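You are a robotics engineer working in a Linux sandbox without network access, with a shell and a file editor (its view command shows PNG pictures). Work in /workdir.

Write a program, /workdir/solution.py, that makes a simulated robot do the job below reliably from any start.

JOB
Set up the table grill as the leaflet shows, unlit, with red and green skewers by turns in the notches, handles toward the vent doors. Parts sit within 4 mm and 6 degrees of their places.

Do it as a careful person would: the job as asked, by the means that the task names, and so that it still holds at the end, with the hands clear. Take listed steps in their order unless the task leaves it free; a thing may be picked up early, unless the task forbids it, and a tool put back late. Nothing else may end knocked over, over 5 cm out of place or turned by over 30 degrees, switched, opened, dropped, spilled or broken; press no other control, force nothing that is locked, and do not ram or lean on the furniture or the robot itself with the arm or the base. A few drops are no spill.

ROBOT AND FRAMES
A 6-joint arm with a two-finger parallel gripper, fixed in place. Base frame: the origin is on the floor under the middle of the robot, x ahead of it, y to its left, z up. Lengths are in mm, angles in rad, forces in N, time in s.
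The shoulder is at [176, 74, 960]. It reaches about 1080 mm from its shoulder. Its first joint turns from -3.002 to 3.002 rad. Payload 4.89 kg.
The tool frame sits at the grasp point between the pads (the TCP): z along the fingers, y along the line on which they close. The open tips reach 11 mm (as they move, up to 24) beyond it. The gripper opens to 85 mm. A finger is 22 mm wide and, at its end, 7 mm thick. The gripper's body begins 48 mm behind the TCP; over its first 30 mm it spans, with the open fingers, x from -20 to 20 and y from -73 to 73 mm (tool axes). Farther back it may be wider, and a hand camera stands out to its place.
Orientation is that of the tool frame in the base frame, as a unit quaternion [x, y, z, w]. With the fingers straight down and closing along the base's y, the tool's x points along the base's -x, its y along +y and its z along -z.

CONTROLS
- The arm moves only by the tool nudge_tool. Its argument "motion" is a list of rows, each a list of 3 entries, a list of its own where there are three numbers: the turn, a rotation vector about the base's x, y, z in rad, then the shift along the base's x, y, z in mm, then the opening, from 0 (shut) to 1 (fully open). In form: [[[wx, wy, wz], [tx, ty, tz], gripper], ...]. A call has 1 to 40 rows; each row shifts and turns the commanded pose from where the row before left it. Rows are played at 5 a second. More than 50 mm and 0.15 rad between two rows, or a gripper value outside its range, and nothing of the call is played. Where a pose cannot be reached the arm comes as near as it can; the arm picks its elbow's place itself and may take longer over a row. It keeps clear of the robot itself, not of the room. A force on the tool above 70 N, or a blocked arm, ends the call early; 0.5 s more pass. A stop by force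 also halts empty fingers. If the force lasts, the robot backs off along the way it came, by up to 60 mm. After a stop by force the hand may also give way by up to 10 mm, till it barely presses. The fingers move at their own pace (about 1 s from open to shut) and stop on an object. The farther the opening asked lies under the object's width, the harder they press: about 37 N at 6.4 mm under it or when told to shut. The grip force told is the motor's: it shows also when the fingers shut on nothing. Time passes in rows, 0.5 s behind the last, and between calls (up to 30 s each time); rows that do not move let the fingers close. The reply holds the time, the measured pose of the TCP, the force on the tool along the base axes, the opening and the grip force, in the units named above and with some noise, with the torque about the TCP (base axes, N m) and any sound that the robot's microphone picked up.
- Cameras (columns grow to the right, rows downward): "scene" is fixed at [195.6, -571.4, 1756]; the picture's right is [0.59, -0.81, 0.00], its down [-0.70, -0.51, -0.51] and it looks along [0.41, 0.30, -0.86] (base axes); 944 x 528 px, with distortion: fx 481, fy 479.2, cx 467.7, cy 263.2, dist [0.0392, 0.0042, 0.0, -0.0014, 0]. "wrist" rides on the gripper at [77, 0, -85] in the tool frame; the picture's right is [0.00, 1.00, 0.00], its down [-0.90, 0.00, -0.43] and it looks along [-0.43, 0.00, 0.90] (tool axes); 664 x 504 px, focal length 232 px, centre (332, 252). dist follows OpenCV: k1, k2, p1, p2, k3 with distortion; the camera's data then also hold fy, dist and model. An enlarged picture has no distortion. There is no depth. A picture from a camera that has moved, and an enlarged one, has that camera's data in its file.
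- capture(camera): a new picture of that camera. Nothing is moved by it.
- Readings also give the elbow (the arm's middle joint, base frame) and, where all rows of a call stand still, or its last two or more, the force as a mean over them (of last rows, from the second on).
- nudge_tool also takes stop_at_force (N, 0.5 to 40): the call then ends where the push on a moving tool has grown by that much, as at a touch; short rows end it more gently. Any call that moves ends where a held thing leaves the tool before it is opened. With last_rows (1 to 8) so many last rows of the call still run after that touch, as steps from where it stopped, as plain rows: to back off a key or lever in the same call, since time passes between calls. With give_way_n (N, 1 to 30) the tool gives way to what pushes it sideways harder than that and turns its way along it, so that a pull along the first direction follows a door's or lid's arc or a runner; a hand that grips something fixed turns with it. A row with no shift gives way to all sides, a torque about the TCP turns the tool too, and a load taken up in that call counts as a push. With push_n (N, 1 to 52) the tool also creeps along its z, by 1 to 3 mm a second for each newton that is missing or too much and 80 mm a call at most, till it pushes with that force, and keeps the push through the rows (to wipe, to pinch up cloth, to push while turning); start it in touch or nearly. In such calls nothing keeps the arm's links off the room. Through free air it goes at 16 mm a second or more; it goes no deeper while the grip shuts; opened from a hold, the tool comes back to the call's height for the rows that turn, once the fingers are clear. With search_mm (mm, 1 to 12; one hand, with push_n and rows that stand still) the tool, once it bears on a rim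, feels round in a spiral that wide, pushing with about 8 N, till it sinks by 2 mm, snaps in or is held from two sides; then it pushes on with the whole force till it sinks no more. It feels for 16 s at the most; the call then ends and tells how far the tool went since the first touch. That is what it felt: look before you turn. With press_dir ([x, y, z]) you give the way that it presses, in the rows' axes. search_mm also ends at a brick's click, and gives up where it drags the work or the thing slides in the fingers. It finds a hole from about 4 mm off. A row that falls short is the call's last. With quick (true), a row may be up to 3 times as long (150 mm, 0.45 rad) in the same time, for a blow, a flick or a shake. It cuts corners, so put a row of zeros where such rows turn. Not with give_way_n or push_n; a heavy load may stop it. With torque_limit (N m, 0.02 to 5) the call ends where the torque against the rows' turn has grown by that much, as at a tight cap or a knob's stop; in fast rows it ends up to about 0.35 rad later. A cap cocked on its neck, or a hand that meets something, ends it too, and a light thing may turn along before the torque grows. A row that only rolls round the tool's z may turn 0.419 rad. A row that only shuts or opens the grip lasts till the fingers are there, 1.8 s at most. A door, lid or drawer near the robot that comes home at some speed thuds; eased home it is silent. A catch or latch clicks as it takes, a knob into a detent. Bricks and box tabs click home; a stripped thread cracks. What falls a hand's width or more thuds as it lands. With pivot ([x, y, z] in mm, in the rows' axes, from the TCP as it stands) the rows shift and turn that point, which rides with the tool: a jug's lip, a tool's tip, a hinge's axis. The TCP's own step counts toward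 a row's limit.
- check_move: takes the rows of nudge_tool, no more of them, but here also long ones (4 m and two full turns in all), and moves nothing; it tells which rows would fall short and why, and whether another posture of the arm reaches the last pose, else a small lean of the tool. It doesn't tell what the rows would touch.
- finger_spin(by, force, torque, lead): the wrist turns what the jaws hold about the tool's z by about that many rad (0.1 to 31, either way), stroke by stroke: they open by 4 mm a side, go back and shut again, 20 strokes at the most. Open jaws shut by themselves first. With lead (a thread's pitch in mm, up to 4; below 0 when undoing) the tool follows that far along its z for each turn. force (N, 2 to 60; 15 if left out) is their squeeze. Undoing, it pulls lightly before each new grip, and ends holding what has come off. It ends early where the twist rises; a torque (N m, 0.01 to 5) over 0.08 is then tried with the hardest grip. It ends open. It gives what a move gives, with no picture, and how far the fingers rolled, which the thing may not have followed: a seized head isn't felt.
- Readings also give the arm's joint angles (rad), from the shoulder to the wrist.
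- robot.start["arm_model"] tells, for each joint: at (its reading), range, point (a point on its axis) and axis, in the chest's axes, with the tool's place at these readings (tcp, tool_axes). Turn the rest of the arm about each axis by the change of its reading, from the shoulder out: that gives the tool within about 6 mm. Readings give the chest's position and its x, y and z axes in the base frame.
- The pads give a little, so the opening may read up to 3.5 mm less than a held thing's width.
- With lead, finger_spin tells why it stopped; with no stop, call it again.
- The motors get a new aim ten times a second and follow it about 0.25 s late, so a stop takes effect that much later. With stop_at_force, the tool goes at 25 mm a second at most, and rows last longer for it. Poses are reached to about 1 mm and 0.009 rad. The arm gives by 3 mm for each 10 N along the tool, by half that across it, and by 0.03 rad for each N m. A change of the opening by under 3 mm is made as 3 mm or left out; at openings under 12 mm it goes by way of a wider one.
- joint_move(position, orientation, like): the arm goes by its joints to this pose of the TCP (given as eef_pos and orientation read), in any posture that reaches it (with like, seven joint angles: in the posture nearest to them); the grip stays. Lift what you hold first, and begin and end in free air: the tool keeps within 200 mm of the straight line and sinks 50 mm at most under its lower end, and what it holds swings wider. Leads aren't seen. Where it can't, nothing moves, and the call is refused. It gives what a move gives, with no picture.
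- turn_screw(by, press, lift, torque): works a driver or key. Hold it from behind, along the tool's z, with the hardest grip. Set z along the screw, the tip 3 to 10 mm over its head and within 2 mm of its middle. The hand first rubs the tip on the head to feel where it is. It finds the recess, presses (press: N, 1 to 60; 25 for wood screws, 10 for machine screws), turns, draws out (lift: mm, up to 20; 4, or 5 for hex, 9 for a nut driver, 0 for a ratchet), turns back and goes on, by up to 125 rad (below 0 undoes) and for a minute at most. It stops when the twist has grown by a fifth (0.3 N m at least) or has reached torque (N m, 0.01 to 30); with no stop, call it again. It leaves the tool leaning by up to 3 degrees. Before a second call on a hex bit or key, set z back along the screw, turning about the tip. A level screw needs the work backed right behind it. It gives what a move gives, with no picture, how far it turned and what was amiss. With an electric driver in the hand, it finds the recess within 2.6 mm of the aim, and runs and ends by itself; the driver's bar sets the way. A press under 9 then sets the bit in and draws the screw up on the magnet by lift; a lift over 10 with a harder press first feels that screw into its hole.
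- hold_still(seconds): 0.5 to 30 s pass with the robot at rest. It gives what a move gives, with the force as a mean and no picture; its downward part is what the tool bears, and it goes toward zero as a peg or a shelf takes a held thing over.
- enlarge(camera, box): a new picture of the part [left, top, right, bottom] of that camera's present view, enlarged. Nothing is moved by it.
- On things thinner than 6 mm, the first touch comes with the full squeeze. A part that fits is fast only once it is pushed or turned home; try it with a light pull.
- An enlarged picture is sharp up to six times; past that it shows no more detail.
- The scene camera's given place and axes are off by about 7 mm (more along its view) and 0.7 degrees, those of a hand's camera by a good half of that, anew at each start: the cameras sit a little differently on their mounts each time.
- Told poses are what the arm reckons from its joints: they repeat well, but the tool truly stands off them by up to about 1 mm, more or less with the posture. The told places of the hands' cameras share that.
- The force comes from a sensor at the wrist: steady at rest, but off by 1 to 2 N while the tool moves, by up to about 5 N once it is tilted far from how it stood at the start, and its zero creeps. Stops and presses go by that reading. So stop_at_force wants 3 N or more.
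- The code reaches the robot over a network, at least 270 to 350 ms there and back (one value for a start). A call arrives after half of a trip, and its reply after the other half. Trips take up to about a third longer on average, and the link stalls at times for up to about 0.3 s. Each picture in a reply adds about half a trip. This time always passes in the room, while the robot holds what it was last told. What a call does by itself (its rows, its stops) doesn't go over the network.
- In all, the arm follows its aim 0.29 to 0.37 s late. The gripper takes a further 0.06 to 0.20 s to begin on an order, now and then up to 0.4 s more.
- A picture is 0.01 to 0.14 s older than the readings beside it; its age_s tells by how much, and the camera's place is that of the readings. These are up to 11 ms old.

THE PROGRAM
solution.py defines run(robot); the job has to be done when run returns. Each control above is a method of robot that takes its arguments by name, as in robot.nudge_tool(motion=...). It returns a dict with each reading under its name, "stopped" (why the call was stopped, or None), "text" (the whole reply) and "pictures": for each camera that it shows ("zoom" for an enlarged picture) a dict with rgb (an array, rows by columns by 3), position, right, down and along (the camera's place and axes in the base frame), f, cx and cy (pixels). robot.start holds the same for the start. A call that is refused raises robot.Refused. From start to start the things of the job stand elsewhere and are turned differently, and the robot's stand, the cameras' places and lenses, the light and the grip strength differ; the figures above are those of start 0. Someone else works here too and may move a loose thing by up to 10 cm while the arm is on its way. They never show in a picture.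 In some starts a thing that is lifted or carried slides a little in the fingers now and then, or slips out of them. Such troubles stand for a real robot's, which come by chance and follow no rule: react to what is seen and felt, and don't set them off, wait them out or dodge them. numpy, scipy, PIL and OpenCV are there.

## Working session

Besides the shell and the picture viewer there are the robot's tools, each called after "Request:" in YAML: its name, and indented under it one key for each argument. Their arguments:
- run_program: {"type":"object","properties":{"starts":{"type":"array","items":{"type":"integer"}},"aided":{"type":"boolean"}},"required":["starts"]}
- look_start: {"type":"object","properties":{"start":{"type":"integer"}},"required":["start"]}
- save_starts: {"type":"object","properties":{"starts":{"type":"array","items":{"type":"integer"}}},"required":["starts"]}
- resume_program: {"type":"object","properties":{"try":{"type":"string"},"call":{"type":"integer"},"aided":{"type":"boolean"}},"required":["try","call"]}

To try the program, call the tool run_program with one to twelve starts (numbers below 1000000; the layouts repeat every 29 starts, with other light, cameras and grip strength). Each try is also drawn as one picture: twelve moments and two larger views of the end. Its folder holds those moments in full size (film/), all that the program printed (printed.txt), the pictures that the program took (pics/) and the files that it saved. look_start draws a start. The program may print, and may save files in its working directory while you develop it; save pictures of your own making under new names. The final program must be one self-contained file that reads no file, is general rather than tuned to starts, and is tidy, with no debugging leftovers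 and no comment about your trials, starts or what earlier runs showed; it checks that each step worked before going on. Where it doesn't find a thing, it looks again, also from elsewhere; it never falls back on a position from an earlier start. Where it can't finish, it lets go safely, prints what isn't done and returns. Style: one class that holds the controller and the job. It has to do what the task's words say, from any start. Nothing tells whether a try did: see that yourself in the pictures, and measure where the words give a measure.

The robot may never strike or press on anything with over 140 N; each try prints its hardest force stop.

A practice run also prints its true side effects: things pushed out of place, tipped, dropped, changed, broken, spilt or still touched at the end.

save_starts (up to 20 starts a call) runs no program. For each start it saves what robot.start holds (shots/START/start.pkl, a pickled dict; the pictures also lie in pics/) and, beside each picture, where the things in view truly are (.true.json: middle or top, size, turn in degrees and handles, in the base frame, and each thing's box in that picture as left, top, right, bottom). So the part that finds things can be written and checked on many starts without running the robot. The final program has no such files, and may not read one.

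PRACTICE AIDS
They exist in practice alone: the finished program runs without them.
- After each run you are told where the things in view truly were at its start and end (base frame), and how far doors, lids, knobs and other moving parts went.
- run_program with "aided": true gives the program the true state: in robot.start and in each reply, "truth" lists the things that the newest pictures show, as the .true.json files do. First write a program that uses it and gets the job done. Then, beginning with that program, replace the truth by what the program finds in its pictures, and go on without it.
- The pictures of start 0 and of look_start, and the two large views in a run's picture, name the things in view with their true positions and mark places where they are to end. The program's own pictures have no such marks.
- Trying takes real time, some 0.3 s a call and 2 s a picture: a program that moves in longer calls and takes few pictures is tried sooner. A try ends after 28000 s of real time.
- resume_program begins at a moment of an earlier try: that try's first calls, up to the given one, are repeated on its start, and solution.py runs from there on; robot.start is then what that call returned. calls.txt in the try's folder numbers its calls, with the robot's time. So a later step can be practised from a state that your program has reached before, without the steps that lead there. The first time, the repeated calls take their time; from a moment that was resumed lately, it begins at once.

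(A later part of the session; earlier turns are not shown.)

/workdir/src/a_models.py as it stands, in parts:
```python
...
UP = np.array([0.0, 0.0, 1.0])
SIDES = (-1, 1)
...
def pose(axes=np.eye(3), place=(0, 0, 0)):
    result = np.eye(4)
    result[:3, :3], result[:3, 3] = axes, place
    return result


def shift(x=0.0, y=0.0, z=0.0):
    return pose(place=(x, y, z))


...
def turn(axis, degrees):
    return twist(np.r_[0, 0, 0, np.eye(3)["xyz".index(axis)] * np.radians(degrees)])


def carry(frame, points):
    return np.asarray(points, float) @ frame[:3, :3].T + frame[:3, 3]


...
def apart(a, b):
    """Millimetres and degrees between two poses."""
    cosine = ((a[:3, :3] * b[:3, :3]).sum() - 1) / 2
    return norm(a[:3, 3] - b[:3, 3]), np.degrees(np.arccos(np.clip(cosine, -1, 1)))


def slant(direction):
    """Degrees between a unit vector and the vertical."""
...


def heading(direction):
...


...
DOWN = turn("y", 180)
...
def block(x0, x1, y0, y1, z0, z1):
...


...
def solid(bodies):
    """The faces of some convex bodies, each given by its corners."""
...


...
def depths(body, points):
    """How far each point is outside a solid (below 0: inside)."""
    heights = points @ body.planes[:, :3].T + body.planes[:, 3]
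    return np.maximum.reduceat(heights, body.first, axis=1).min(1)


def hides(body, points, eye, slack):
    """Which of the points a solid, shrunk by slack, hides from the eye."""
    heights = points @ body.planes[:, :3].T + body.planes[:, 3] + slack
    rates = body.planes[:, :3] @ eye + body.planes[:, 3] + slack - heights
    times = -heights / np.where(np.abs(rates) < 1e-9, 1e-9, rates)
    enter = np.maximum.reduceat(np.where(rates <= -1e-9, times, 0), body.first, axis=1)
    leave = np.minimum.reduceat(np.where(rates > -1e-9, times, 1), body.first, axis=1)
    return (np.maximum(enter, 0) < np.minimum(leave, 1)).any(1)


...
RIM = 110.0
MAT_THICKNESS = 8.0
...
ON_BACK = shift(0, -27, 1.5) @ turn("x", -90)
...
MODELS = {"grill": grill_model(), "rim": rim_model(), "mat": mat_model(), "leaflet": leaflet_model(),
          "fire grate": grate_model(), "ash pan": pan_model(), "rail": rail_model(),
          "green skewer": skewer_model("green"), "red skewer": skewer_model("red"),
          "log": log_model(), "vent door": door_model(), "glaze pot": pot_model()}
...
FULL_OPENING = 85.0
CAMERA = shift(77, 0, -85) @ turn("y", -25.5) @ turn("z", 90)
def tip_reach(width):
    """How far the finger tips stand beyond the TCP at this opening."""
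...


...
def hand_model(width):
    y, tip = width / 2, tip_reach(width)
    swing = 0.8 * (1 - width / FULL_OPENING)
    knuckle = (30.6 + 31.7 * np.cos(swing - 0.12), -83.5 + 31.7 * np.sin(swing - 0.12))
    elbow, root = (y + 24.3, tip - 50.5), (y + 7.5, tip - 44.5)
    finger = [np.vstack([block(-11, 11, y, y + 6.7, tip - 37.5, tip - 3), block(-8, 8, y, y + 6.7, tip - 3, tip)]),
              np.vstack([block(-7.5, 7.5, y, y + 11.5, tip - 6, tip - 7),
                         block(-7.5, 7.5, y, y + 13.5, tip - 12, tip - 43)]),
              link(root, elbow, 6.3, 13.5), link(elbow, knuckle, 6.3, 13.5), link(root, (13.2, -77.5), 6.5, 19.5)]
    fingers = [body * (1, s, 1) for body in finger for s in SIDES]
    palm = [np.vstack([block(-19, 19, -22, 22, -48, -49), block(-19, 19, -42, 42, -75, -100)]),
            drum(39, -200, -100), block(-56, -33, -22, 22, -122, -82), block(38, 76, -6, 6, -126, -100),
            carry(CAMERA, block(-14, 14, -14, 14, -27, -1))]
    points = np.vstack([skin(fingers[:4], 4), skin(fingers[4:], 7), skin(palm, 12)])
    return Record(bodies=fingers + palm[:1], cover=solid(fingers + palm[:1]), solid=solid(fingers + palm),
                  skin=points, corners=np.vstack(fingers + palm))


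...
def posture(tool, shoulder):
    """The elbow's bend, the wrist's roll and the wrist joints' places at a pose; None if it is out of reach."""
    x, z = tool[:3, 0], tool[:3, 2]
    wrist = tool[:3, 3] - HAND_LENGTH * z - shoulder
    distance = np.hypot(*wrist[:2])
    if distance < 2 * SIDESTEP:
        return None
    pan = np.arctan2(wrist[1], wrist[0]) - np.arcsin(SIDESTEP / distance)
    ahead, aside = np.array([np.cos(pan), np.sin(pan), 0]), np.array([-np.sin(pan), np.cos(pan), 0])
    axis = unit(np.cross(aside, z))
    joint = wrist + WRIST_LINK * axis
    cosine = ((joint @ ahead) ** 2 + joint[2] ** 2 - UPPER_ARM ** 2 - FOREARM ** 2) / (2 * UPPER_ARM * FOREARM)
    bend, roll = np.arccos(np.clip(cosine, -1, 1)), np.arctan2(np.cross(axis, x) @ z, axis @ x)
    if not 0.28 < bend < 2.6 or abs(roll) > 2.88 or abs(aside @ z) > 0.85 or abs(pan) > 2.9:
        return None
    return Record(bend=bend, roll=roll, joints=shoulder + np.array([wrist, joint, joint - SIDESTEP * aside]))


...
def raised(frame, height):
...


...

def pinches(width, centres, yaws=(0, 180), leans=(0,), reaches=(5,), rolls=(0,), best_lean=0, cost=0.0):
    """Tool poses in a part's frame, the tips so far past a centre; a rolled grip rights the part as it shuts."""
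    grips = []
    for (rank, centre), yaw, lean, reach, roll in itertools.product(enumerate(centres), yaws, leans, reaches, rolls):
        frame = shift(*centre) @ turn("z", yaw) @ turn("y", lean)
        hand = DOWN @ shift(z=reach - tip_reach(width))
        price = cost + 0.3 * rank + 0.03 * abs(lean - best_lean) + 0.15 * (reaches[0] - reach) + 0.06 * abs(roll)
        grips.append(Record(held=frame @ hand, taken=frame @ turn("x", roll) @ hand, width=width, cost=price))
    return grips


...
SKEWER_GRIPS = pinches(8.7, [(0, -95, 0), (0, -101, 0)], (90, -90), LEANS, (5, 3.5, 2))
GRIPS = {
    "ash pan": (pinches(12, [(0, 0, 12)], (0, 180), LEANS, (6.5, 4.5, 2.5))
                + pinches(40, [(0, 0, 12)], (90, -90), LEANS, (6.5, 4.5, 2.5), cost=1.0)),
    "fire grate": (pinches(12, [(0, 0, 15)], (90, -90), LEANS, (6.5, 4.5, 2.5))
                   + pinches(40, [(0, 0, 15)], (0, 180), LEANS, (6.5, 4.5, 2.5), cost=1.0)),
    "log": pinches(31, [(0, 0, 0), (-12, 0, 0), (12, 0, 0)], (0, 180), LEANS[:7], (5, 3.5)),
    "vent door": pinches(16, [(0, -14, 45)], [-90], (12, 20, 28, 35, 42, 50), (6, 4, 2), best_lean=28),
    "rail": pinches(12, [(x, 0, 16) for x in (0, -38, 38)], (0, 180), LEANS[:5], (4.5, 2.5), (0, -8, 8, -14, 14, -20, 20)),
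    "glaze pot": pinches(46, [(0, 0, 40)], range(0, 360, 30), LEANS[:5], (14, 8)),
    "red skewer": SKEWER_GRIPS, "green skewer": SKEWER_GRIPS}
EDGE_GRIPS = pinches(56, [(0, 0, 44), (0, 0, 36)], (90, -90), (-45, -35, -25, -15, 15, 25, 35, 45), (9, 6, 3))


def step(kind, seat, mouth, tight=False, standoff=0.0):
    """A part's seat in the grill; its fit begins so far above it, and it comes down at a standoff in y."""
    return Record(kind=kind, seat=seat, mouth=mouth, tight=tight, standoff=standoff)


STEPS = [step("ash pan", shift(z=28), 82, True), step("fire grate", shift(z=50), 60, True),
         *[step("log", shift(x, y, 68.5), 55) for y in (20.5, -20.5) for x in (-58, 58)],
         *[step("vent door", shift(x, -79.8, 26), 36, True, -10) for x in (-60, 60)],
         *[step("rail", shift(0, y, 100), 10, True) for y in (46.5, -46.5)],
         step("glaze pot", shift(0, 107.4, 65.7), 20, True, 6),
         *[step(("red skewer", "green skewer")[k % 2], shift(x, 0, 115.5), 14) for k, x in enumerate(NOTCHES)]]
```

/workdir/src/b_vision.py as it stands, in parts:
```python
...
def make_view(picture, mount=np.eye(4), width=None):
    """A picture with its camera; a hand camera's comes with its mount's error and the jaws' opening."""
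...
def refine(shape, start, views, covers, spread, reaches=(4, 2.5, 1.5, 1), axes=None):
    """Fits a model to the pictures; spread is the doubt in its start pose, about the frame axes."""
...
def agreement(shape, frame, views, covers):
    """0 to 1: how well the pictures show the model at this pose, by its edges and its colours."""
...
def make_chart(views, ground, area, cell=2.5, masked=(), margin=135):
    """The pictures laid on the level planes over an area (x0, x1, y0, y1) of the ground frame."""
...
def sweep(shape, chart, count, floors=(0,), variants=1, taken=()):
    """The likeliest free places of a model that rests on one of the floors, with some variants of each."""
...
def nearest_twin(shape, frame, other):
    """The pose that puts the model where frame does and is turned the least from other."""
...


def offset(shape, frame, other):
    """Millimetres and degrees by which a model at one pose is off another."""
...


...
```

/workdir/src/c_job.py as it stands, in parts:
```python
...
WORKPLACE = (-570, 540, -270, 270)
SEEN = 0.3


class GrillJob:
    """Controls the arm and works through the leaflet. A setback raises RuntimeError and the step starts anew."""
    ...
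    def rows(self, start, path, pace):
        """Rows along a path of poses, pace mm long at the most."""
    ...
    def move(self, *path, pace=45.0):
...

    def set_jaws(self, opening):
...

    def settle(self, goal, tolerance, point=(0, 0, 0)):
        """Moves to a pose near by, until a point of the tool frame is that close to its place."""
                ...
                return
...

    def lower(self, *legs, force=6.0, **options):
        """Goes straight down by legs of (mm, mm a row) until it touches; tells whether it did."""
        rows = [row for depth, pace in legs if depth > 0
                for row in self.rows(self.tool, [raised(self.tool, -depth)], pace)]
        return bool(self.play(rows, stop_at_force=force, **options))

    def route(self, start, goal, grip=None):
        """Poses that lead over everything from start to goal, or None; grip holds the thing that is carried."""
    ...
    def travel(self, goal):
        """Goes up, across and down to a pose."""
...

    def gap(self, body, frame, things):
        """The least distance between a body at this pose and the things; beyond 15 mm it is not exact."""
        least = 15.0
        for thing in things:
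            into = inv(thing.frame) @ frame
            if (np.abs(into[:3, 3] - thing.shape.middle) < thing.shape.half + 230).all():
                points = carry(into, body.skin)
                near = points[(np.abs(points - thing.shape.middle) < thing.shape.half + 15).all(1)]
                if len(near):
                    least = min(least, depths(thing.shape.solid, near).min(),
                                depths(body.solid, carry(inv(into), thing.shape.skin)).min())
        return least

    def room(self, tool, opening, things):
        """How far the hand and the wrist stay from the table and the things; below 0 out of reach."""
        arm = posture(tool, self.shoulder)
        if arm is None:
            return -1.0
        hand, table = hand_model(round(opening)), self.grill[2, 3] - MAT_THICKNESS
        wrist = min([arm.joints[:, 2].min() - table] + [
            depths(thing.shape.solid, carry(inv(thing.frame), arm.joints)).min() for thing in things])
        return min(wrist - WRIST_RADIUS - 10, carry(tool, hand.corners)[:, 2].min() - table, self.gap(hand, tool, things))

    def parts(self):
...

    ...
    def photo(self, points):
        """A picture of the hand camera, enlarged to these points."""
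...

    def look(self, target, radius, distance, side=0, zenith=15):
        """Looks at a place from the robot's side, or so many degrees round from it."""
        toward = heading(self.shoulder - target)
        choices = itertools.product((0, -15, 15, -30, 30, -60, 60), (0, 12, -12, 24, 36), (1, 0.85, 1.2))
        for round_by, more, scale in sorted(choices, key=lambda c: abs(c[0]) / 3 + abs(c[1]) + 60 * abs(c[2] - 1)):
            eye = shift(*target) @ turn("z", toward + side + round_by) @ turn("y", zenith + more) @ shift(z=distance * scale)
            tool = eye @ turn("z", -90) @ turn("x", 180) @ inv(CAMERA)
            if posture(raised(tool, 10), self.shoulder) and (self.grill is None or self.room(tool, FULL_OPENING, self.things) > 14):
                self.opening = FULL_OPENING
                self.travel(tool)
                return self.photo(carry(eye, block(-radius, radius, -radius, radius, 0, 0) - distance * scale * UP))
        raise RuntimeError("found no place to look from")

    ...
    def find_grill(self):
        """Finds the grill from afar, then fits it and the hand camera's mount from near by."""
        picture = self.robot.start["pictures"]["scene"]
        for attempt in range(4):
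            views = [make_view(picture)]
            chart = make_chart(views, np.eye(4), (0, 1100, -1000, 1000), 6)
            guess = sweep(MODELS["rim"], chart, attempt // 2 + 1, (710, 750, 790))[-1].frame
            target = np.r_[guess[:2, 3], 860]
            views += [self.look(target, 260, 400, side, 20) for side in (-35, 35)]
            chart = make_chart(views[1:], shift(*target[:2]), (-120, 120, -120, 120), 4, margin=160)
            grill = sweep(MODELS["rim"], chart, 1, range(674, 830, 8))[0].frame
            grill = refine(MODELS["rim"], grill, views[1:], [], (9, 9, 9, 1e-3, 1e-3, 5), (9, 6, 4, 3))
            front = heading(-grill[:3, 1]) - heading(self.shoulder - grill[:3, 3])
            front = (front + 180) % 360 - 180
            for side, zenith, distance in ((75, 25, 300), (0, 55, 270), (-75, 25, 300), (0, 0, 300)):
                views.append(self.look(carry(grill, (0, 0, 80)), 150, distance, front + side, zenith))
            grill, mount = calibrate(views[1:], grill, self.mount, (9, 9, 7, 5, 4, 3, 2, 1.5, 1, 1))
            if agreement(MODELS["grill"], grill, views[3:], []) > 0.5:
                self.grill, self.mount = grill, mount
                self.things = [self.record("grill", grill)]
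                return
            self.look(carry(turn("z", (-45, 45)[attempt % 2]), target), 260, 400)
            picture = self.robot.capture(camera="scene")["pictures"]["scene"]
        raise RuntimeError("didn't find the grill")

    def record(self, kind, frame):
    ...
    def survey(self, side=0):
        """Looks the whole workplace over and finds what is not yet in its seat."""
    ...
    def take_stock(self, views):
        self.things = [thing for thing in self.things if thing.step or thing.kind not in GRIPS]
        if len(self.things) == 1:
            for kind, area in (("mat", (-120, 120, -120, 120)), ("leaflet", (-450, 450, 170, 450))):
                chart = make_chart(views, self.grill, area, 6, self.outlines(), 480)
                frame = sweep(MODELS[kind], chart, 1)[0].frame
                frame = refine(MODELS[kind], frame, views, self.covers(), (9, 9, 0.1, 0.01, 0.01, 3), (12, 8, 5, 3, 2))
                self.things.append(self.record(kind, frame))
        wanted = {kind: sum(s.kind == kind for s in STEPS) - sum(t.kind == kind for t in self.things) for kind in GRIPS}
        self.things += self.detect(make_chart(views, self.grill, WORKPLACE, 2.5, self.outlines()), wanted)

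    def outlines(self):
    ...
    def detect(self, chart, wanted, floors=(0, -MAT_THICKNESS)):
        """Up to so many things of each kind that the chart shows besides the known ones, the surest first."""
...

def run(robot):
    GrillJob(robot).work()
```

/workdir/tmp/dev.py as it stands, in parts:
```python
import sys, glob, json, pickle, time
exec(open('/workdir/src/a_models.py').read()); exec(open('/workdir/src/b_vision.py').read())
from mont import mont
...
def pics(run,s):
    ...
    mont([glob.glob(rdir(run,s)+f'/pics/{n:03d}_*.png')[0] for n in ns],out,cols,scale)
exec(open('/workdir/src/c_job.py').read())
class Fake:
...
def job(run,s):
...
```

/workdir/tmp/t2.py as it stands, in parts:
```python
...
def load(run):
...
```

```bash
cd /workdir; python3 - <<'E'
s=open('src/a_models.py').read()
s=s.replace('''pinches(16, [(0, -14, 45)], [-90], (12, 20, 28, 35, 42, 50), (6, 4, 2), best_lean=28),''','''(pinches(16, [(0, -14, 45)], [-90], (12, 20, 28, 35, 42, 50, 58), (6, 4, 2), best_lean=35)
                  + pinches(16, [(0, -14, 45)], [90], (-12, -20, -28, -35, -42, -50, -58), (6, 4, 2), best_lean=-28)),''')
s=s.replace('''EDGE_GRIPS = pinches(56, [(0, 0, 44), (0, 0, 36)], (90, -90), (-45, -35, -25, -15, 15, 25, 35, 45), (9, 6, 3))''',
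'''EDGE_GRIPS = [grip for s in SIDES for grip in pinches(
    56, [(0, 0, 42), (0, 0, 32), (0, 0, 20)], [s * 90], [s * lean for lean in (15, 25, 35, 45, 60, 75, 90, 110)],
    (8, 5, 3), best_lean=s * 30)]''')
open('src/a_models.py','w').write(s)

s=open('src/c_job.py').read()
new='''    def level(self, thing):
        """Lays a thing's pose flat on the board if it is all but so; tells whether it is."""
        shape = thing.shape
        frame = max((thing.frame @ twin for twin in shape.twins), key=lambda twin: twin[2, 2] - 1e-3 * twin[0, 0])
        thing.frame, rest = frame, shape.rests[0]
        flat = shift(*frame[:2, 3], self.grill[2, 3]) @ turn("z", heading(frame[:3, 0])) @ rest
        if thing.kind == "vent door" or norm(carry(flat, shape.corners) - carry(frame, shape.corners), axis=1).max() > 5:
            return False
        thing.frame = flat
        return True

    def fit(self, thing, views, starts, spread, axes=None):
        """The best of the fits from several start poses, the first of which is the likeliest, and its agreement."""
        covers = self.covers(thing)
        frames = [refine(thing.shape, start, views, covers, spread, axes=axes) for start in starts]
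        scores = [agreement(thing.shape, frame, views, covers) for frame in frames]
        best = int(np.argmax(np.array(scores) - 0.04 * (np.arange(len(frames)) > 0)))
        return frames[best], scores[best]

    def locate(self, thing):
        """Fits a thing anew from two sides; forgets it if it isn't there."""
        shape = thing.shape
        middle = carry(thing.frame, shape.middle)
        views = [self.look(middle, shape.radius + 45, 150 + shape.radius, side, 25) for side in (-45, 45)]
        self.things = self.others(thing)
        x, y, _ = carry(inv(self.grill), middle)
        chart = make_chart(views, self.grill, (x - 40, x + 40, y - 40, y + 40), 2.0)
        floors = {0, -MAT_THICKNESS, max(0, round(carry(inv(self.grill) @ thing.frame, shape.corners)[:, 2].min()))}
        starts = [thing.frame] + [guess.frame for guess in sweep(shape, chart, 2, floors, 8, self.parts())]
        thing.frame, thing.score = self.fit(thing, views, starts, (4, 4, 4, 8, 8, 6))
        if thing.score < 0.36:
            raise RuntimeError(f"the {thing.kind} isn't where it was")
        self.things.append(thing)
        self.level(thing)
        thing.sure = True

    # ------------------------------------------------------------ planning

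    def leeway(self, tool, width, things, margins, heights):
        """The opening that leaves the most room on the way up from a pose, and that room."""
        best = Record(room=0.0, opening=None)
        for margin in margins:
            opening, room = min(width + 2 * margin, FULL_OPENING), margin + 0.0
            for height in heights:
                if room > best.room:
                    room = min(room, self.room(raised(tool, height), opening, things))
            if room > best.room:
                best = Record(room=room, opening=opening)
        return best

    def plan(self, thing, grips, goals):
        """The cheapest grip that takes a thing and lets it go at one of the goals, or None."""
        others = self.others(thing)

        def strain(tool, height):
            arm = posture(tool, self.shoulder)
            if arm is None or posture(raised(tool, height), self.shoulder) is None or slant(-tool[:3, 2]) > 72:
                return np.inf
            return 0.25 * abs(arm.roll) + 3 * max(0.0, abs(arm.roll) - 2.6) + 4 * max(0.0, 0.6 - arm.bend)

        @functools.lru_cache(maxsize=None)
        def entry(index):
            grip = grips[index]
            tool = thing.frame @ grip.taken
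            way = self.leeway(tool, grip.width, others, (7, 4.5, 3), (0, 12, 30, 60))
            if way.room > 1:
                way.room = min(way.room, self.room(tool, grip.width, others) + 1,
                               self.gap(hand_model(round(way.opening)), tool, [thing]) + 2)
            return way

        options = []
        for index, grip in enumerate(grips):
            price = grip.cost + strain(thing.frame @ grip.taken, 70)
            if price < np.inf and entry(index).room > 1.2:
                options += [(price + 5 / entry(index).room + goal.cost + strain(goal.frame @ grip.held, goal.rise),
                             index, goal) for goal in goals]
        best = None
        for price, index, goal in sorted(options, key=lambda option: option[0]):
            if price + 1 > (best.cost if best else 1e9):
                break
            grip = grips[index]
            for lift in goal.lifts:
                way = self.leeway(raised(goal.frame @ grip.held, lift), grip.width, others, (5, 3, 2), (0, 10, 25, 50))
                cost = price + 5 / max(way.room, 1e-3) + 0.25 * lift
                if way.room > 1.2 and (best is None or cost < best.cost) and goal.usable() and self.route(
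                        thing.frame @ grip.taken, goal.frame @ grip.held, self.hold(thing, grip)):
                    best = Record(cost=cost, grip=grip, goal=goal, lift=lift, entry=entry(index), exit=way)
        return best

    def hold(self, thing, grip):
        return Record(thing=thing, frame=inv(grip.held), width=grip.width)

    def seating(self, thing, step):
        """A plan that takes a thing to a step's seat, or None."""
        goals = [Record(frame=self.grill @ step.seat @ twin, rise=step.mouth + 30, lifts=step.lifts, cost=0.0,
                        usable=lambda: True) for twin in thing.shape.twins if twin[2, 2] > 0.99]
        return self.plan(thing, GRIPS[thing.kind], goals)

    def staging(self, thing, step):
        """A plan that lays a thing on a free part of the board so that it can be taken better, or None."""
        shape, others = thing.shape, [t for t in self.others(thing) if t.kind != "mat"]
        if thing.kind == "vent door":
            grips = EDGE_GRIPS + GRIPS[thing.kind]
            ways = [(shift(z=0.8) @ turn("x", -lean), shift(0, 28) @ ON_BACK, (50 - lean) / 15) for lean in (50, 40, 32, 25)]
            ways += [(ON_BACK, ON_BACK, 2), (shape.rests[0], shape.rests[0], 12)]
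        else:
            grips, ways = GRIPS[thing.kind], [(shape.rests[0], shape.rests[0], 0)]
        spots = [self.grill @ shift(x, y) for x in (-350, -290, -230, 230, 290, 350) for y in (-120, -40, 20, 80)]
        room = [min(depths(t.shape.solid, carry(inv(t.frame) @ spot, [(0, 0, 10)]))[0] for t in others) for spot in spots]
        goals = []
        for _, spot in sorted(zip(room, spots), key=lambda pair: -pair[0])[:3]:
            for yaw, (release, rest, cost) in itertools.product(range(0, 360, 30), ways):
                frame = spot @ turn("z", yaw)
                landed = self.record(thing.kind, frame @ rest)
                if self.gap(shape, landed.frame, others) > 10:
                    usable = functools.partial(lambda landed, cost: cost > 10 or self.seating(landed, step), landed, cost)
                    goals.append(Record(frame=frame @ release, landed=landed.frame, rise=60, lifts=(0,), cost=cost,
                                        usable=functools.lru_cache(maxsize=None)(usable)))
        return self.plan(thing, grips, goals)

    # ------------------------------------------------------------ handling

    def lose_hold(self):
        kind, self.held = self.held.thing.kind, None
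        raise RuntimeError(f"the {kind} slipped out of the fingers")

    def pick(self, thing, plan):
        """Checks from above that a thing is still there, takes it and lifts it a little."""
        grip, shape = plan.grip, thing.shape
        self.opening = FULL_OPENING
        self.travel(raised(thing.frame @ grip.taken, 65))
        view = self.photo(carry(thing.frame, shape.corners))
        frame, score = self.fit(thing, [view], [thing.frame], (2.5, 2.5, 0.5, 0.5, 0.5, 2.5))
        thing.sure = False
        if score < 0.3 or offset(shape, frame, thing.frame)[0] > 5:
            raise RuntimeError(f"the {thing.kind} has moved")
        thing.frame, tool = frame, frame @ grip.taken
        self.set_jaws(plan.entry.opening)
        self.settle(raised(tool, 42), 1.0)
        self.lower((self.tool[2, 3] - tool[2, 3], 5))
        if self.tool[2, 3] > tool[2, 3] + 2.5:
            raise RuntimeError(f"the fingers touched something on the way to the {thing.kind}")
        self.set_jaws(0)
        if not -5 < self.width - grip.width < 2.5:
            self.set_jaws(plan.entry.opening)
            raise RuntimeError(f"the fingers didn't get the {thing.kind}")
        self.things, self.held = self.others(thing), self.hold(thing, grip)
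        self.move(raised(self.tool, 25), pace=9)

    def regard(self, seat=None):
        """Sees how the thing sits in the fingers and, near a seat, where the grill stands from here."""
        held = self.held
        points = carry(self.tool @ held.frame, held.thing.shape.corners)
        view = self.photo(points if seat is None else np.vstack([points, carry(seat, block(-70, 70, -40, 40, 0, 30))]))
        pads = view.tool @ shift(z=tip_reach(held.width) - 6)
        slides = [(0, 0, 0)] + [(x, z, a) for x, z in ((0, 0), (0, 5), (-5, 0), (5, 0)) for a in (0, -8, 8)][1:]
        starts = [pads @ shift(x, 0, z) @ turn("y", a) @ inv(pads) @ view.tool @ held.frame for x, z, a in slides]
        frame, score = self.fit(held.thing, [view], starts, (2, 0.3, 2, 0.5, 3, 0.5), pads)
        if score > 0.25:
            held.frame = inv(view.tool) @ frame
        covers = [(held.thing.shape.solid, frame, -1.0), *self.covers()]
        return refine(MODELS["grill"], self.grill, [view], covers, (1, 1, 0.4, 0.03, 0.03, 0.25), (2.5, 1.5, 1, 1))

    def insert(self, step, plan):
        """Brings the held thing over its seat, aims by sight and lowers it by touch."""
        local = inv(self.grill) @ plan.goal.frame
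        aside = pose(place=self.grill[:3, 1] * step.standoff)
        self.travel(raised(aside @ plan.goal.frame @ inv(self.held.frame), step.mouth + 14))
        for dx, dy in NUDGES:
            for _ in range(3):
                seat = self.regard(plan.goal.frame) @ shift(dx, dy) @ local
                goal = seat @ inv(self.held.frame)
                above = raised(aside @ goal, step.mouth + 6)
                mm, degrees = apart(self.tool, above)
                self.move(above, pace=20)
                if mm < 3 and degrees < 1 or not step.tight:
                    break
            self.settle(raised(goal, step.mouth + 3), 0.35 if step.tight else 0.8)
            height = self.tool[2, 3] - goal[2, 3]
            depth = height - plan.lift + (0 if plan.lift else 2)
            first = min(depth, 7) if step.tight else 0
            self.lower((first, 1.5), (depth - first - 5, 5), (min(5, depth - first), 1.5), force=5)
            if self.tool[2, 3] - goal[2, 3] < plan.lift + 2.5:
                return
            self.move(raised(goal, step.mouth + 6), pace=10)
        raise RuntimeError(f"the {step.kind} doesn't go in")

    def set_down(self, plan):
        self.travel(raised(plan.goal.frame @ inv(self.held.frame), 25))
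        self.regard()
        goal = plan.goal.frame @ inv(self.held.frame)
        self.move(raised(goal, 6), pace=15)
        self.lower((6, 1.5), force=4)

    def release(self, opening):
        """Opens the fingers and takes them up and away."""
        thing = self.held.thing
        thing.frame, thing.sure, self.held = self.tool @ self.held.frame, False, None
        self.things.append(thing)
        self.set_jaws(opening)
        self.lower((-18, 5))
        self.move(raised(self.tool, max(45, self.grill[2, 3] + RIM + 30 - self.tool[2, 3])), pace=20)
        self.set_jaws(FULL_OPENING)

    def seated(self, thing, step, views):
        """Whether the pictures show a thing in a step's seat."""
        covers = self.covers()
        grill = refine(MODELS["grill"], self.grill, views, covers, (1, 1, 0.4, 0.03, 0.03, 0.25), (2.5, 1.5, 1, 1))
        seat = nearest_twin(thing.shape, grill @ step.seat, thing.frame)
        starts = [seat] + [seat @ shift(*np.array(way) * 5) for way in ((1, 0, 0), (-1, 0, 0), (0, 1, 0), (0, -1, 0), (0, 0, 1))]
        frame, thing.score = self.fit(thing, views, starts, (3, 3, 1.5, 2, 2, 3))
        mm, degrees = offset(thing.shape, frame, seat)
        thing.frame = self.grill @ inv(grill) @ frame
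        thing.step = step if thing.score > 0.25 and mm < 2.8 and degrees < 4 else None
        return thing.step is not None

    # ------------------------------------------------------------ the steps

    def install(self, step):
        """One go at a step: its part ends in the seat, or laid ready for the next go."""
        loose = [thing for thing in self.things if thing.kind == step.kind and not thing.step]
        if not loose:
            return self.survey()
        seat = (self.grill @ step.seat)[:3, 3]
        thing = min(loose, key=lambda thing: norm(thing.frame[:3, 3] - seat))
        if not thing.sure:
            self.locate(thing)
        plan = self.seating(thing, step)
        if plan:
            self.pick(thing, plan)
            self.insert(step, plan)
            self.release(plan.exit.opening)
            if not self.seated(thing, step, [self.photo(carry(thing.frame, 1.5 * thing.shape.corners))]):
                raise RuntimeError(f"the {step.kind} isn't seated")
        else:
            plan = self.staging(thing, step)
            if plan is None:
                raise RuntimeError(f"found no way to take the {step.kind}")
            self.pick(thing, plan)
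            self.set_down(plan)
            self.release(plan.exit.opening)
            thing.frame = plan.goal.landed

    def fill(self, step):
        for _ in range(5):
            if any(thing.step is step for thing in self.things):
                return
            try:
                self.install(step)
            except RuntimeError as setback:
                print(f"Setback: {setback}")
                if self.held:
                    raise

    def work(self):
        self.find_grill()
        self.survey()
        for step in STEPS:
            self.fill(step)


def run(robot):
    GrillJob(robot).work()
'''
s=s[:s.index("def run(robot)")].rstrip()+"\n\n"+new
s=s.replace('''        self.things += self.detect(make_chart(views, self.grill, WORKPLACE, 2.5, self.outlines()), wanted)
''','''        for thing in self.detect(make_chart(views, self.grill, WORKPLACE, 2.5, self.outlines()), wanted):
            thing.sure = self.level(thing) and thing.score > 0.5
            self.things.append(thing)
''')
s=s.replace("SEEN = 0.3\n","SEEN = 0.3\nNUDGES = [(0, 0), (0, 0.8), (0, -0.8), (0.8, 0), (-0.8, 0)]\n")
s=s.replace("for depth, pace in legs if depth > 0","for depth, pace in legs if abs(depth) > 0.2")
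s=s.replace("self.lower((first, 1.5), (depth - first - 5, 5),","self.lower((first, 1.5), (max(0, depth - first - 5), 5),")
open('src/c_job.py','w').write(s)
s=open('src/a_models.py').read()
s=s.replace("def step(kind, seat, mouth, tight=False, standoff=0.0):","def step(kind, seat, mouth, tight=False, standoff=0.0, lifts=(0,)):").replace("standoff=standoff)","standoff=standoff, lifts=lifts)")
s=s.replace('''step("ash pan", shift(z=28), 82, True), step("fire grate", shift(z=50), 60, True),''','''step("ash pan", shift(z=28), 82, True, lifts=(0, 3, 6, 9)),
         step("fire grate", shift(z=50), 60, True, lifts=(0, 3, 6)),''').replace('''68.5), 55) for''','''68.5), 55, lifts=(0, 2, 4, 6, 8)) for''')
open('src/a_models.py','w').write(s)
E
cat > tmp/t12.py <<'E'
exec(open('dev.py').read())
import os
for s in map(int,sys.argv[1:]):
    j=job(8,s); 
    fn=f'stock{s}.pkl'
    if not os.path.exists(fn):
        P=pics(8,s); ns=sorted(P)
        j.take_stock([make_view(P[n],j.mount,85) for n in ns[6:11]]); pickle.dump([(t.kind,t.frame,t.sure) for t in j.things],open(fn,'wb'))
    j.things=[]
    for k,f,u in pickle.load(open(fn,'rb')): j.things.append(j.record(k,f)); j.things[-1].sure=u
    print('==',s,'unsure',[t.kind for t in j.parts() if not t.sure])
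    def desc(p,th):
        a=th.frame@p.grip.taken; b=p.goal.frame@p.grip.held
        return f"c{p.cost:.1f} w{p.grip.width} lean {slant(-a[:3,2]):.0f}/{slant(-b[:3,2]):.0f} roll {posture(a,j.shoulder).roll:.1f}/{posture(b,j.shoulder).roll:.1f} in {p.entry.room:.1f} out {p.exit.room:.1f}@{p.exit.opening:.0f} lift {p.lift}"
    for st in STEPS:
        seat=(j.grill@st.seat)[:3,3]
        th=min([t for t in j.things if t.kind==st.kind and not t.step],key=lambda t:norm(t.frame[:3,3]-seat))
        for k in range(4):
            t=time.time(); p=j.seating(th,st)
            if p: print('  ',st.kind,desc(p,th),round(time.time()-t,1)); break
            p=j.staging(th,st)
            if not p: print('  ',st.kind,'NONE',round(time.time()-t,1)); break
            print('   stage',st.kind,desc(p,th),'door',round(slant(p.goal.frame[:3,2])),round(time.time()-t,1)); th.frame=p.goal.landed
        th.frame=j.grill@st.seat; th.step=st
E
cd tmp; time python3 t12.py 0
```

```text
== 0 unsure ['vent door', 'vent door']
   ash pan c9.4 w12 lean 20/20 roll -0.0/-1.6 in 7.0 out 1.2@16 lift 9 1.0
   fire grate c2.2 w12 lean 0/0 roll -1.1/0.1 in 6.0 out 5.0@22 lift 0 1.0
   log c5.3 w31 lean 0/0 roll -0.2/-1.4 in 7.0 out 2.0@35 lift 6 8.4
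   log c5.4 w31 lean 0/0 roll -0.3/-1.5 in 7.0 out 2.0@35 lift 6 16.3
   log c5.9 w31 lean 0/0 roll -0.4/-1.4 in 7.0 out 2.0@35 lift 8 19.3
   log c6.0 w31 lean 0/0 roll -0.5/-1.5 in 7.0 out 2.0@35 lift 8 19.5
   stage vent door c5.9 w56 lean 34/50 roll 0.6/-1.9 in 3.5 out 5.0@66 lift 0 door 25 5.8
   vent door c3.0 w16 lean 48/42 roll -1.9/0.3 in 4.8 out 5.0@26 lift 0 0.2
   stage vent door c3.8 w56 lean 49/57 roll -1.8/1.2 in 7.0 out 5.0@66 lift 0 door 32 4.0
   vent door c2.9 w16 lean 48/42 roll -1.9/0.1 in 4.8 out 5.0@26 lift 0 0.2
   rail c4.3 w12 lean 14/0 roll -1.4/-1.4 in 4.5 out 3.8@22 lift 0 12.4
   rail c3.0 w12 lean 0/0 roll -1.4/-1.4 in 7.0 out 3.8@22 lift 0 8.3
   glaze pot c1.8 w46 lean 0/0 roll 0.2/0.1 in 7.0 out 5.0@56 lift 0 1.3
   red skewer NONE 2.5
   green skewer c2.0 w8.7 lean 0/0 roll -0.3/0.2 in 5.6 out 5.0@19 lift 0 1.5
   red skewer c2.0 w8.7 lean 0/0 roll -0.2/0.2 in 5.6 out 5.0@19 lift 0 0.8
   green skewer c2.0 w8.7 lean 0/0 roll -0.4/0.1 in 5.6 out 5.0@19 lift 0 0.9
   red skewer c2.0 w8.7 lean 0/0 roll -0.3/0.1 in 5.6 out 5.0@19 lift 0 1.1
   green skewer c2.0 w8.7 lean 0/0 roll -0.5/-0.0 in 5.6 out 5.0@19 lift 0 0.7
real	2m0.872s
user	3m32.976s
sys	0m0.507s
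```

```bash
cd /workdir; python3 - <<'E'
s=open('src/a_models.py').read()
a=s.index("def pinches("); b=s.index("GRIPS = {\n")
s=s[:a]+'''def pinches(width, centres, yaws=(0, 180), leans=(0,), reaches=(5,), rolls=(0,), best_lean=0, cost=0.0, thin=False):
    """Tool poses in a part's frame, the tips so far past a centre. A rolled grip rights all but a thin part."""
    grips = []
    for (rank, centre), yaw, lean, reach, roll in itertools.product(enumerate(centres), yaws, leans, reaches, rolls):
        frame = shift(*centre) @ turn("z", yaw) @ turn("y", lean)
        hand = DOWN @ shift(z=reach - tip_reach(width))
        taken = frame @ turn("x", roll) @ hand
        price = cost + 0.3 * rank + 0.03 * abs(lean - best_lean) + 0.15 * (reaches[0] - reach) + 0.1 * abs(roll)
        grips.append(Record(held=taken if thin else frame @ hand, taken=taken, width=width, cost=price))
    return grips


LEANS = (0, -10, 10, -20, 20, -30, 30, -40, 40)
ROLLS = (0, -8, 8, -14, 14, -20, 20)
SKEWER_GRIPS = pinches(8.7, [(0, -95, 0), (0, -102, 0)], (90, -90), (*LEANS, -50, 50), (5, 3.5), ROLLS, thin=True)
'''+s[b:]
s=s.replace("(4.5, 2.5), (0, -8, 8, -14, 14, -20, 20)),","(4.5, 2.5), ROLLS),")
s=s.replace("lifts=(0, 3, 6, 9)","lifts=(0, 2.5, 5)").replace("lifts=(0, 3, 6)","lifts=(0, 2.5, 5)").replace("lifts=(0, 2, 4, 6, 8)","lifts=(0, 4, 6, 8)")
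s=s.replace("carry(CAMERA, block(-14, 14, -14, 14, -27, -1))","carry(CAMERA, block(-16, 16, -16, 16, -29, 1))")
s=s.replace('''    return Record(bodies=fingers + palm[:1], cover=solid(fingers + palm[:1]), solid=solid(fingers + palm),
                  skin=points, corners=np.vstack(fingers + palm))''','''    middle = (points.min(0) + points.max(0)) / 2
    return Record(bodies=fingers + palm[:1], cover=solid(fingers + palm[:1]), solid=solid(fingers + palm),
                  skin=points, corners=np.vstack(fingers + palm), middle=middle, half=points.max(0) - middle)''')
s=s.replace('''def hides(body''','''def distance(a, b, into, most):
    """The least distance of model a, which stands at into in b's frame, from b, if it is under most."""
    reach = np.abs(into[:3, :3]) @ a.half + b.half + most
    if (np.abs(carry(into, a.middle) - b.middle) > reach).any():
        return most
    for one, other, frame in ((a, b, into), (b, a, inv(into))):
        points = carry(frame, one.skin)
        near = points[(np.abs(points - other.middle) < other.half + most).all(1)]
        if not len(near):
            break
        most = min(most, depths(other.solid, near).min())
    return most


def hides(body''')
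s=s.replace('''    heights = points @ body.planes[:, :3].T + body.planes[:, 3]
    return np.maximum.reduceat(heights, body.first, axis=1).min(1)''','''    heights = body.planes @ np.vstack([points.T, np.ones(len(points))])
    return np.min([rows.max(0) for rows in np.split(heights, body.first[1:])], axis=0)''')
s=s.replace("    distance = np.hypot(*wrist[:2])\n    if distance < 2","    radius = np.hypot(*wrist[:2])\n    if radius < 2").replace("SIDESTEP / distance","SIDESTEP / radius")
open('src/a_models.py','w').write(s)

s=open('src/c_job.py').read()
a=s.index("    def gap(self"); b=s.index("    def room(self")
s=s[:a]+'''    def gap(self, body, frame, things):
        """The least distance between a body at this pose and the things, up to 15 mm."""
        least = 15.0
        for thing in things:
            if least > 0:
                least = distance(body, thing.shape, inv(thing.frame) @ frame, least)
        return least

'''+s[b:]
s=s.replace('''            depths(thing.shape.solid, carry(inv(thing.frame), arm.joints)).min() for thing in things])''','''            depths(thing.shape.solid, carry(inv(thing.frame), arm.joints)).min()
            for thing in things if thing.kind in ("grill", "leaflet")])''')
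s=s.replace("def look(self, target, radius, distance, side=0, zenith=15):","def look(self, target, radius, away, side=0, zenith=15):").replace("shift(z=distance * scale)","shift(z=away * scale)").replace("- distance * scale * UP","- away * scale * UP")
s=s.replace("for side, zenith, distance in","for side, zenith, away in").replace("150, distance, front","150, away, front")
a=s.index("        options = []\n"); b=s.index("    def hold(self")
s=s[:a]+'''        options = []
        for index, grip in enumerate(grips):
            price = grip.cost + strain(thing.frame @ grip.taken, 70)
            if price < np.inf:
                options += [(price + goal.cost + strain(goal.frame @ grip.held, goal.rise), index, goal) for goal in goals]
        best = Record(cost=1e9, squeeze=0.0, grip=None)
        for price, index, goal in sorted(options, key=lambda option: option[0]):
            if price + 0.7 + 0.8 * best.squeeze > best.cost:
                break
            grip, way_in = grips[index], entry(index)
            for lift in goal.lifts if way_in.room > 1.2 else ():
                if price + 5 / way_in.room + 0.8 * best.squeeze > best.cost:
                    break
                way_out = self.leeway(raised(goal.frame @ grip.held, lift), grip.width, others, (5, 3, 2), (0, 12, 35))
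                squeeze = 5 / max(way_out.room, 1e-3) + 0.25 * lift
                cost = price + 5 / way_in.room + squeeze
                if way_out.room > 1.2 and cost < best.cost and goal.usable() and self.route(
                        thing.frame @ grip.taken, goal.frame @ grip.held, self.hold(thing, grip)):
                    best = Record(cost=cost, squeeze=squeeze, grip=grip, goal=goal, lift=lift, entry=way_in, exit=way_out)
        return best if best.grip else None

'''+s[b:]
s=s.replace('''        goals = []
        for _, spot in sorted(zip(room, spots), key=lambda pair: -pair[0])[:3]:
''','''        goals = []
        if thing.kind in ("ash pan", "fire grate"):
            goals = [Record(frame=frame, landed=frame, rise=60, lifts=(0,), cost=0.0, usable=lambda: True)
                     for frame in (self.grill @ shift(z=RIM) @ turn("z", yaw) for yaw in (90, -90))]
        for _, spot in sorted(zip(room, spots), key=lambda pair: -pair[0])[:2]:
''')
open('src/c_job.py','w').write(s)
E
cd tmp; export OMP_NUM_THREADS=1 OPENBLAS_NUM_THREADS=1; time python3 t12.py 0;  python3 -m cProfile -s tottime t12.py 0 | grep -A14 tottime
```

```text
== 0 unsure ['vent door', 'vent door']
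   stage ash pan c3.3 w12 lean 30/30 roll -0.0/0.1 in 6.3 out 5.0@22 lift 0 door 0 0.4
   ash pan c3.1 w40 lean 0/0 roll -1.4/0.1 in 7.0 out 5.0@50 lift 0 0.6
   fire grate c2.2 w12 lean 0/0 roll -1.1/0.1 in 6.0 out 5.0@22 lift 0 0.1
   log c5.3 w31 lean 0/0 roll -0.2/-1.4 in 7.0 out 2.0@35 lift 6 0.9
   log c5.4 w31 lean 0/0 roll -0.3/-1.5 in 7.0 out 2.0@35 lift 6 0.8
   log c5.9 w31 lean 0/0 roll -0.4/-1.4 in 7.0 out 2.0@35 lift 8 1.0
   log c6.0 w31 lean 0/0 roll -0.5/-1.5 in 7.0 out 2.0@35 lift 8 1.2
   stage vent door c5.5 w56 lean 34/57 roll 0.6/-2.1 in 3.5 out 5.0@66 lift 0 door 32 2.5
   vent door c3.0 w16 lean 55/35 roll -2.0/0.3 in 4.2 out 5.0@26 lift 0 0.1
   stage vent door c4.1 w56 lean 49/57 roll -1.8/1.1 in 7.0 out 3.7@66 lift 0 door 32 1.6
   vent door c2.9 w16 lean 55/35 roll -2.0/0.1 in 4.2 out 5.0@26 lift 0 0.1
   rail c4.8 w12 lean 14/0 roll -1.4/-1.4 in 4.5 out 3.8@22 lift 0 1.4
   rail c3.0 w12 lean 0/0 roll -1.4/-1.4 in 7.0 out 3.8@22 lift 0 0.3
   glaze pot c1.8 w46 lean 0/0 roll 0.2/0.1 in 7.0 out 5.0@56 lift 0 0.4
   red skewer c5.7 w8.7 lean 20/20 roll -0.3/0.2 in 2.2 out 5.0@19 lift 0 0.8
   green skewer c2.0 w8.7 lean 0/0 roll -0.3/0.2 in 5.6 out 5.0@19 lift 0 0.1
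   red skewer c2.0 w8.7 lean 0/0 roll -0.2/0.2 in 5.6 out 5.0@19 lift 0 0.1
   green skewer c2.0 w8.7 lean 0/0 roll -0.4/0.1 in 5.6 out 5.0@19 lift 0 0.1
   red skewer c2.0 w8.7 lean 0/0 roll -0.3/0.1 in 5.6 out 5.0@19 lift 0 0.1
   green skewer c2.0 w8.7 lean 0/0 roll -0.5/-0.0 in 5.6 out 5.0@19 lift 0 0.1
   ncalls  tottime  percall  cumtime  percall filename:lineno(function)
   967192    2.396    0.000    2.396    0.000 {method 'reduce' of 'numpy.ufunc' objects}
    82966    1.607    0.000    7.964    0.000 <string>:378(posture)
   165932    1.601    0.000    5.369    0.000 numeric.py:1556(cross)
    94182    1.466    0.000    6.109    0.000 <string>:109(distance)
   999212    1.356    0.000    2.129    0.000 numeric.py:1420(normalize_axis_tuple)
   157897    0.917    0.000    0.941    0.000 <string>:42(carry)
   499584    0.912    0.000    3.443    0.000 numeric.py:1482(moveaxis)
    38501    0.727    0.000    3.957    0.000 <string>:103(depths)
    38501    0.542    0.000    1.273    0.000 _shape_base_impl.py:749(array_split)
   130209    0.466    0.000    1.055    0.000 _linalg.py:557(inv)
    47348    0.327    0.000    0.494    0.000 _index_tricks_impl.py:344(__getitem__)
3550437/3549127    0.277    0.000    0.277    0.000 {built-in method builtins.len}
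   121268    0.264    0.000    0.443    0.000 _linalg.py:2623(norm)
  1998424    0.262    0.000    0.391    0.000 numeric.py:1469(<genexpr>)
real	0m13.203s
user	0m13.081s
sys	0m0.084s
```

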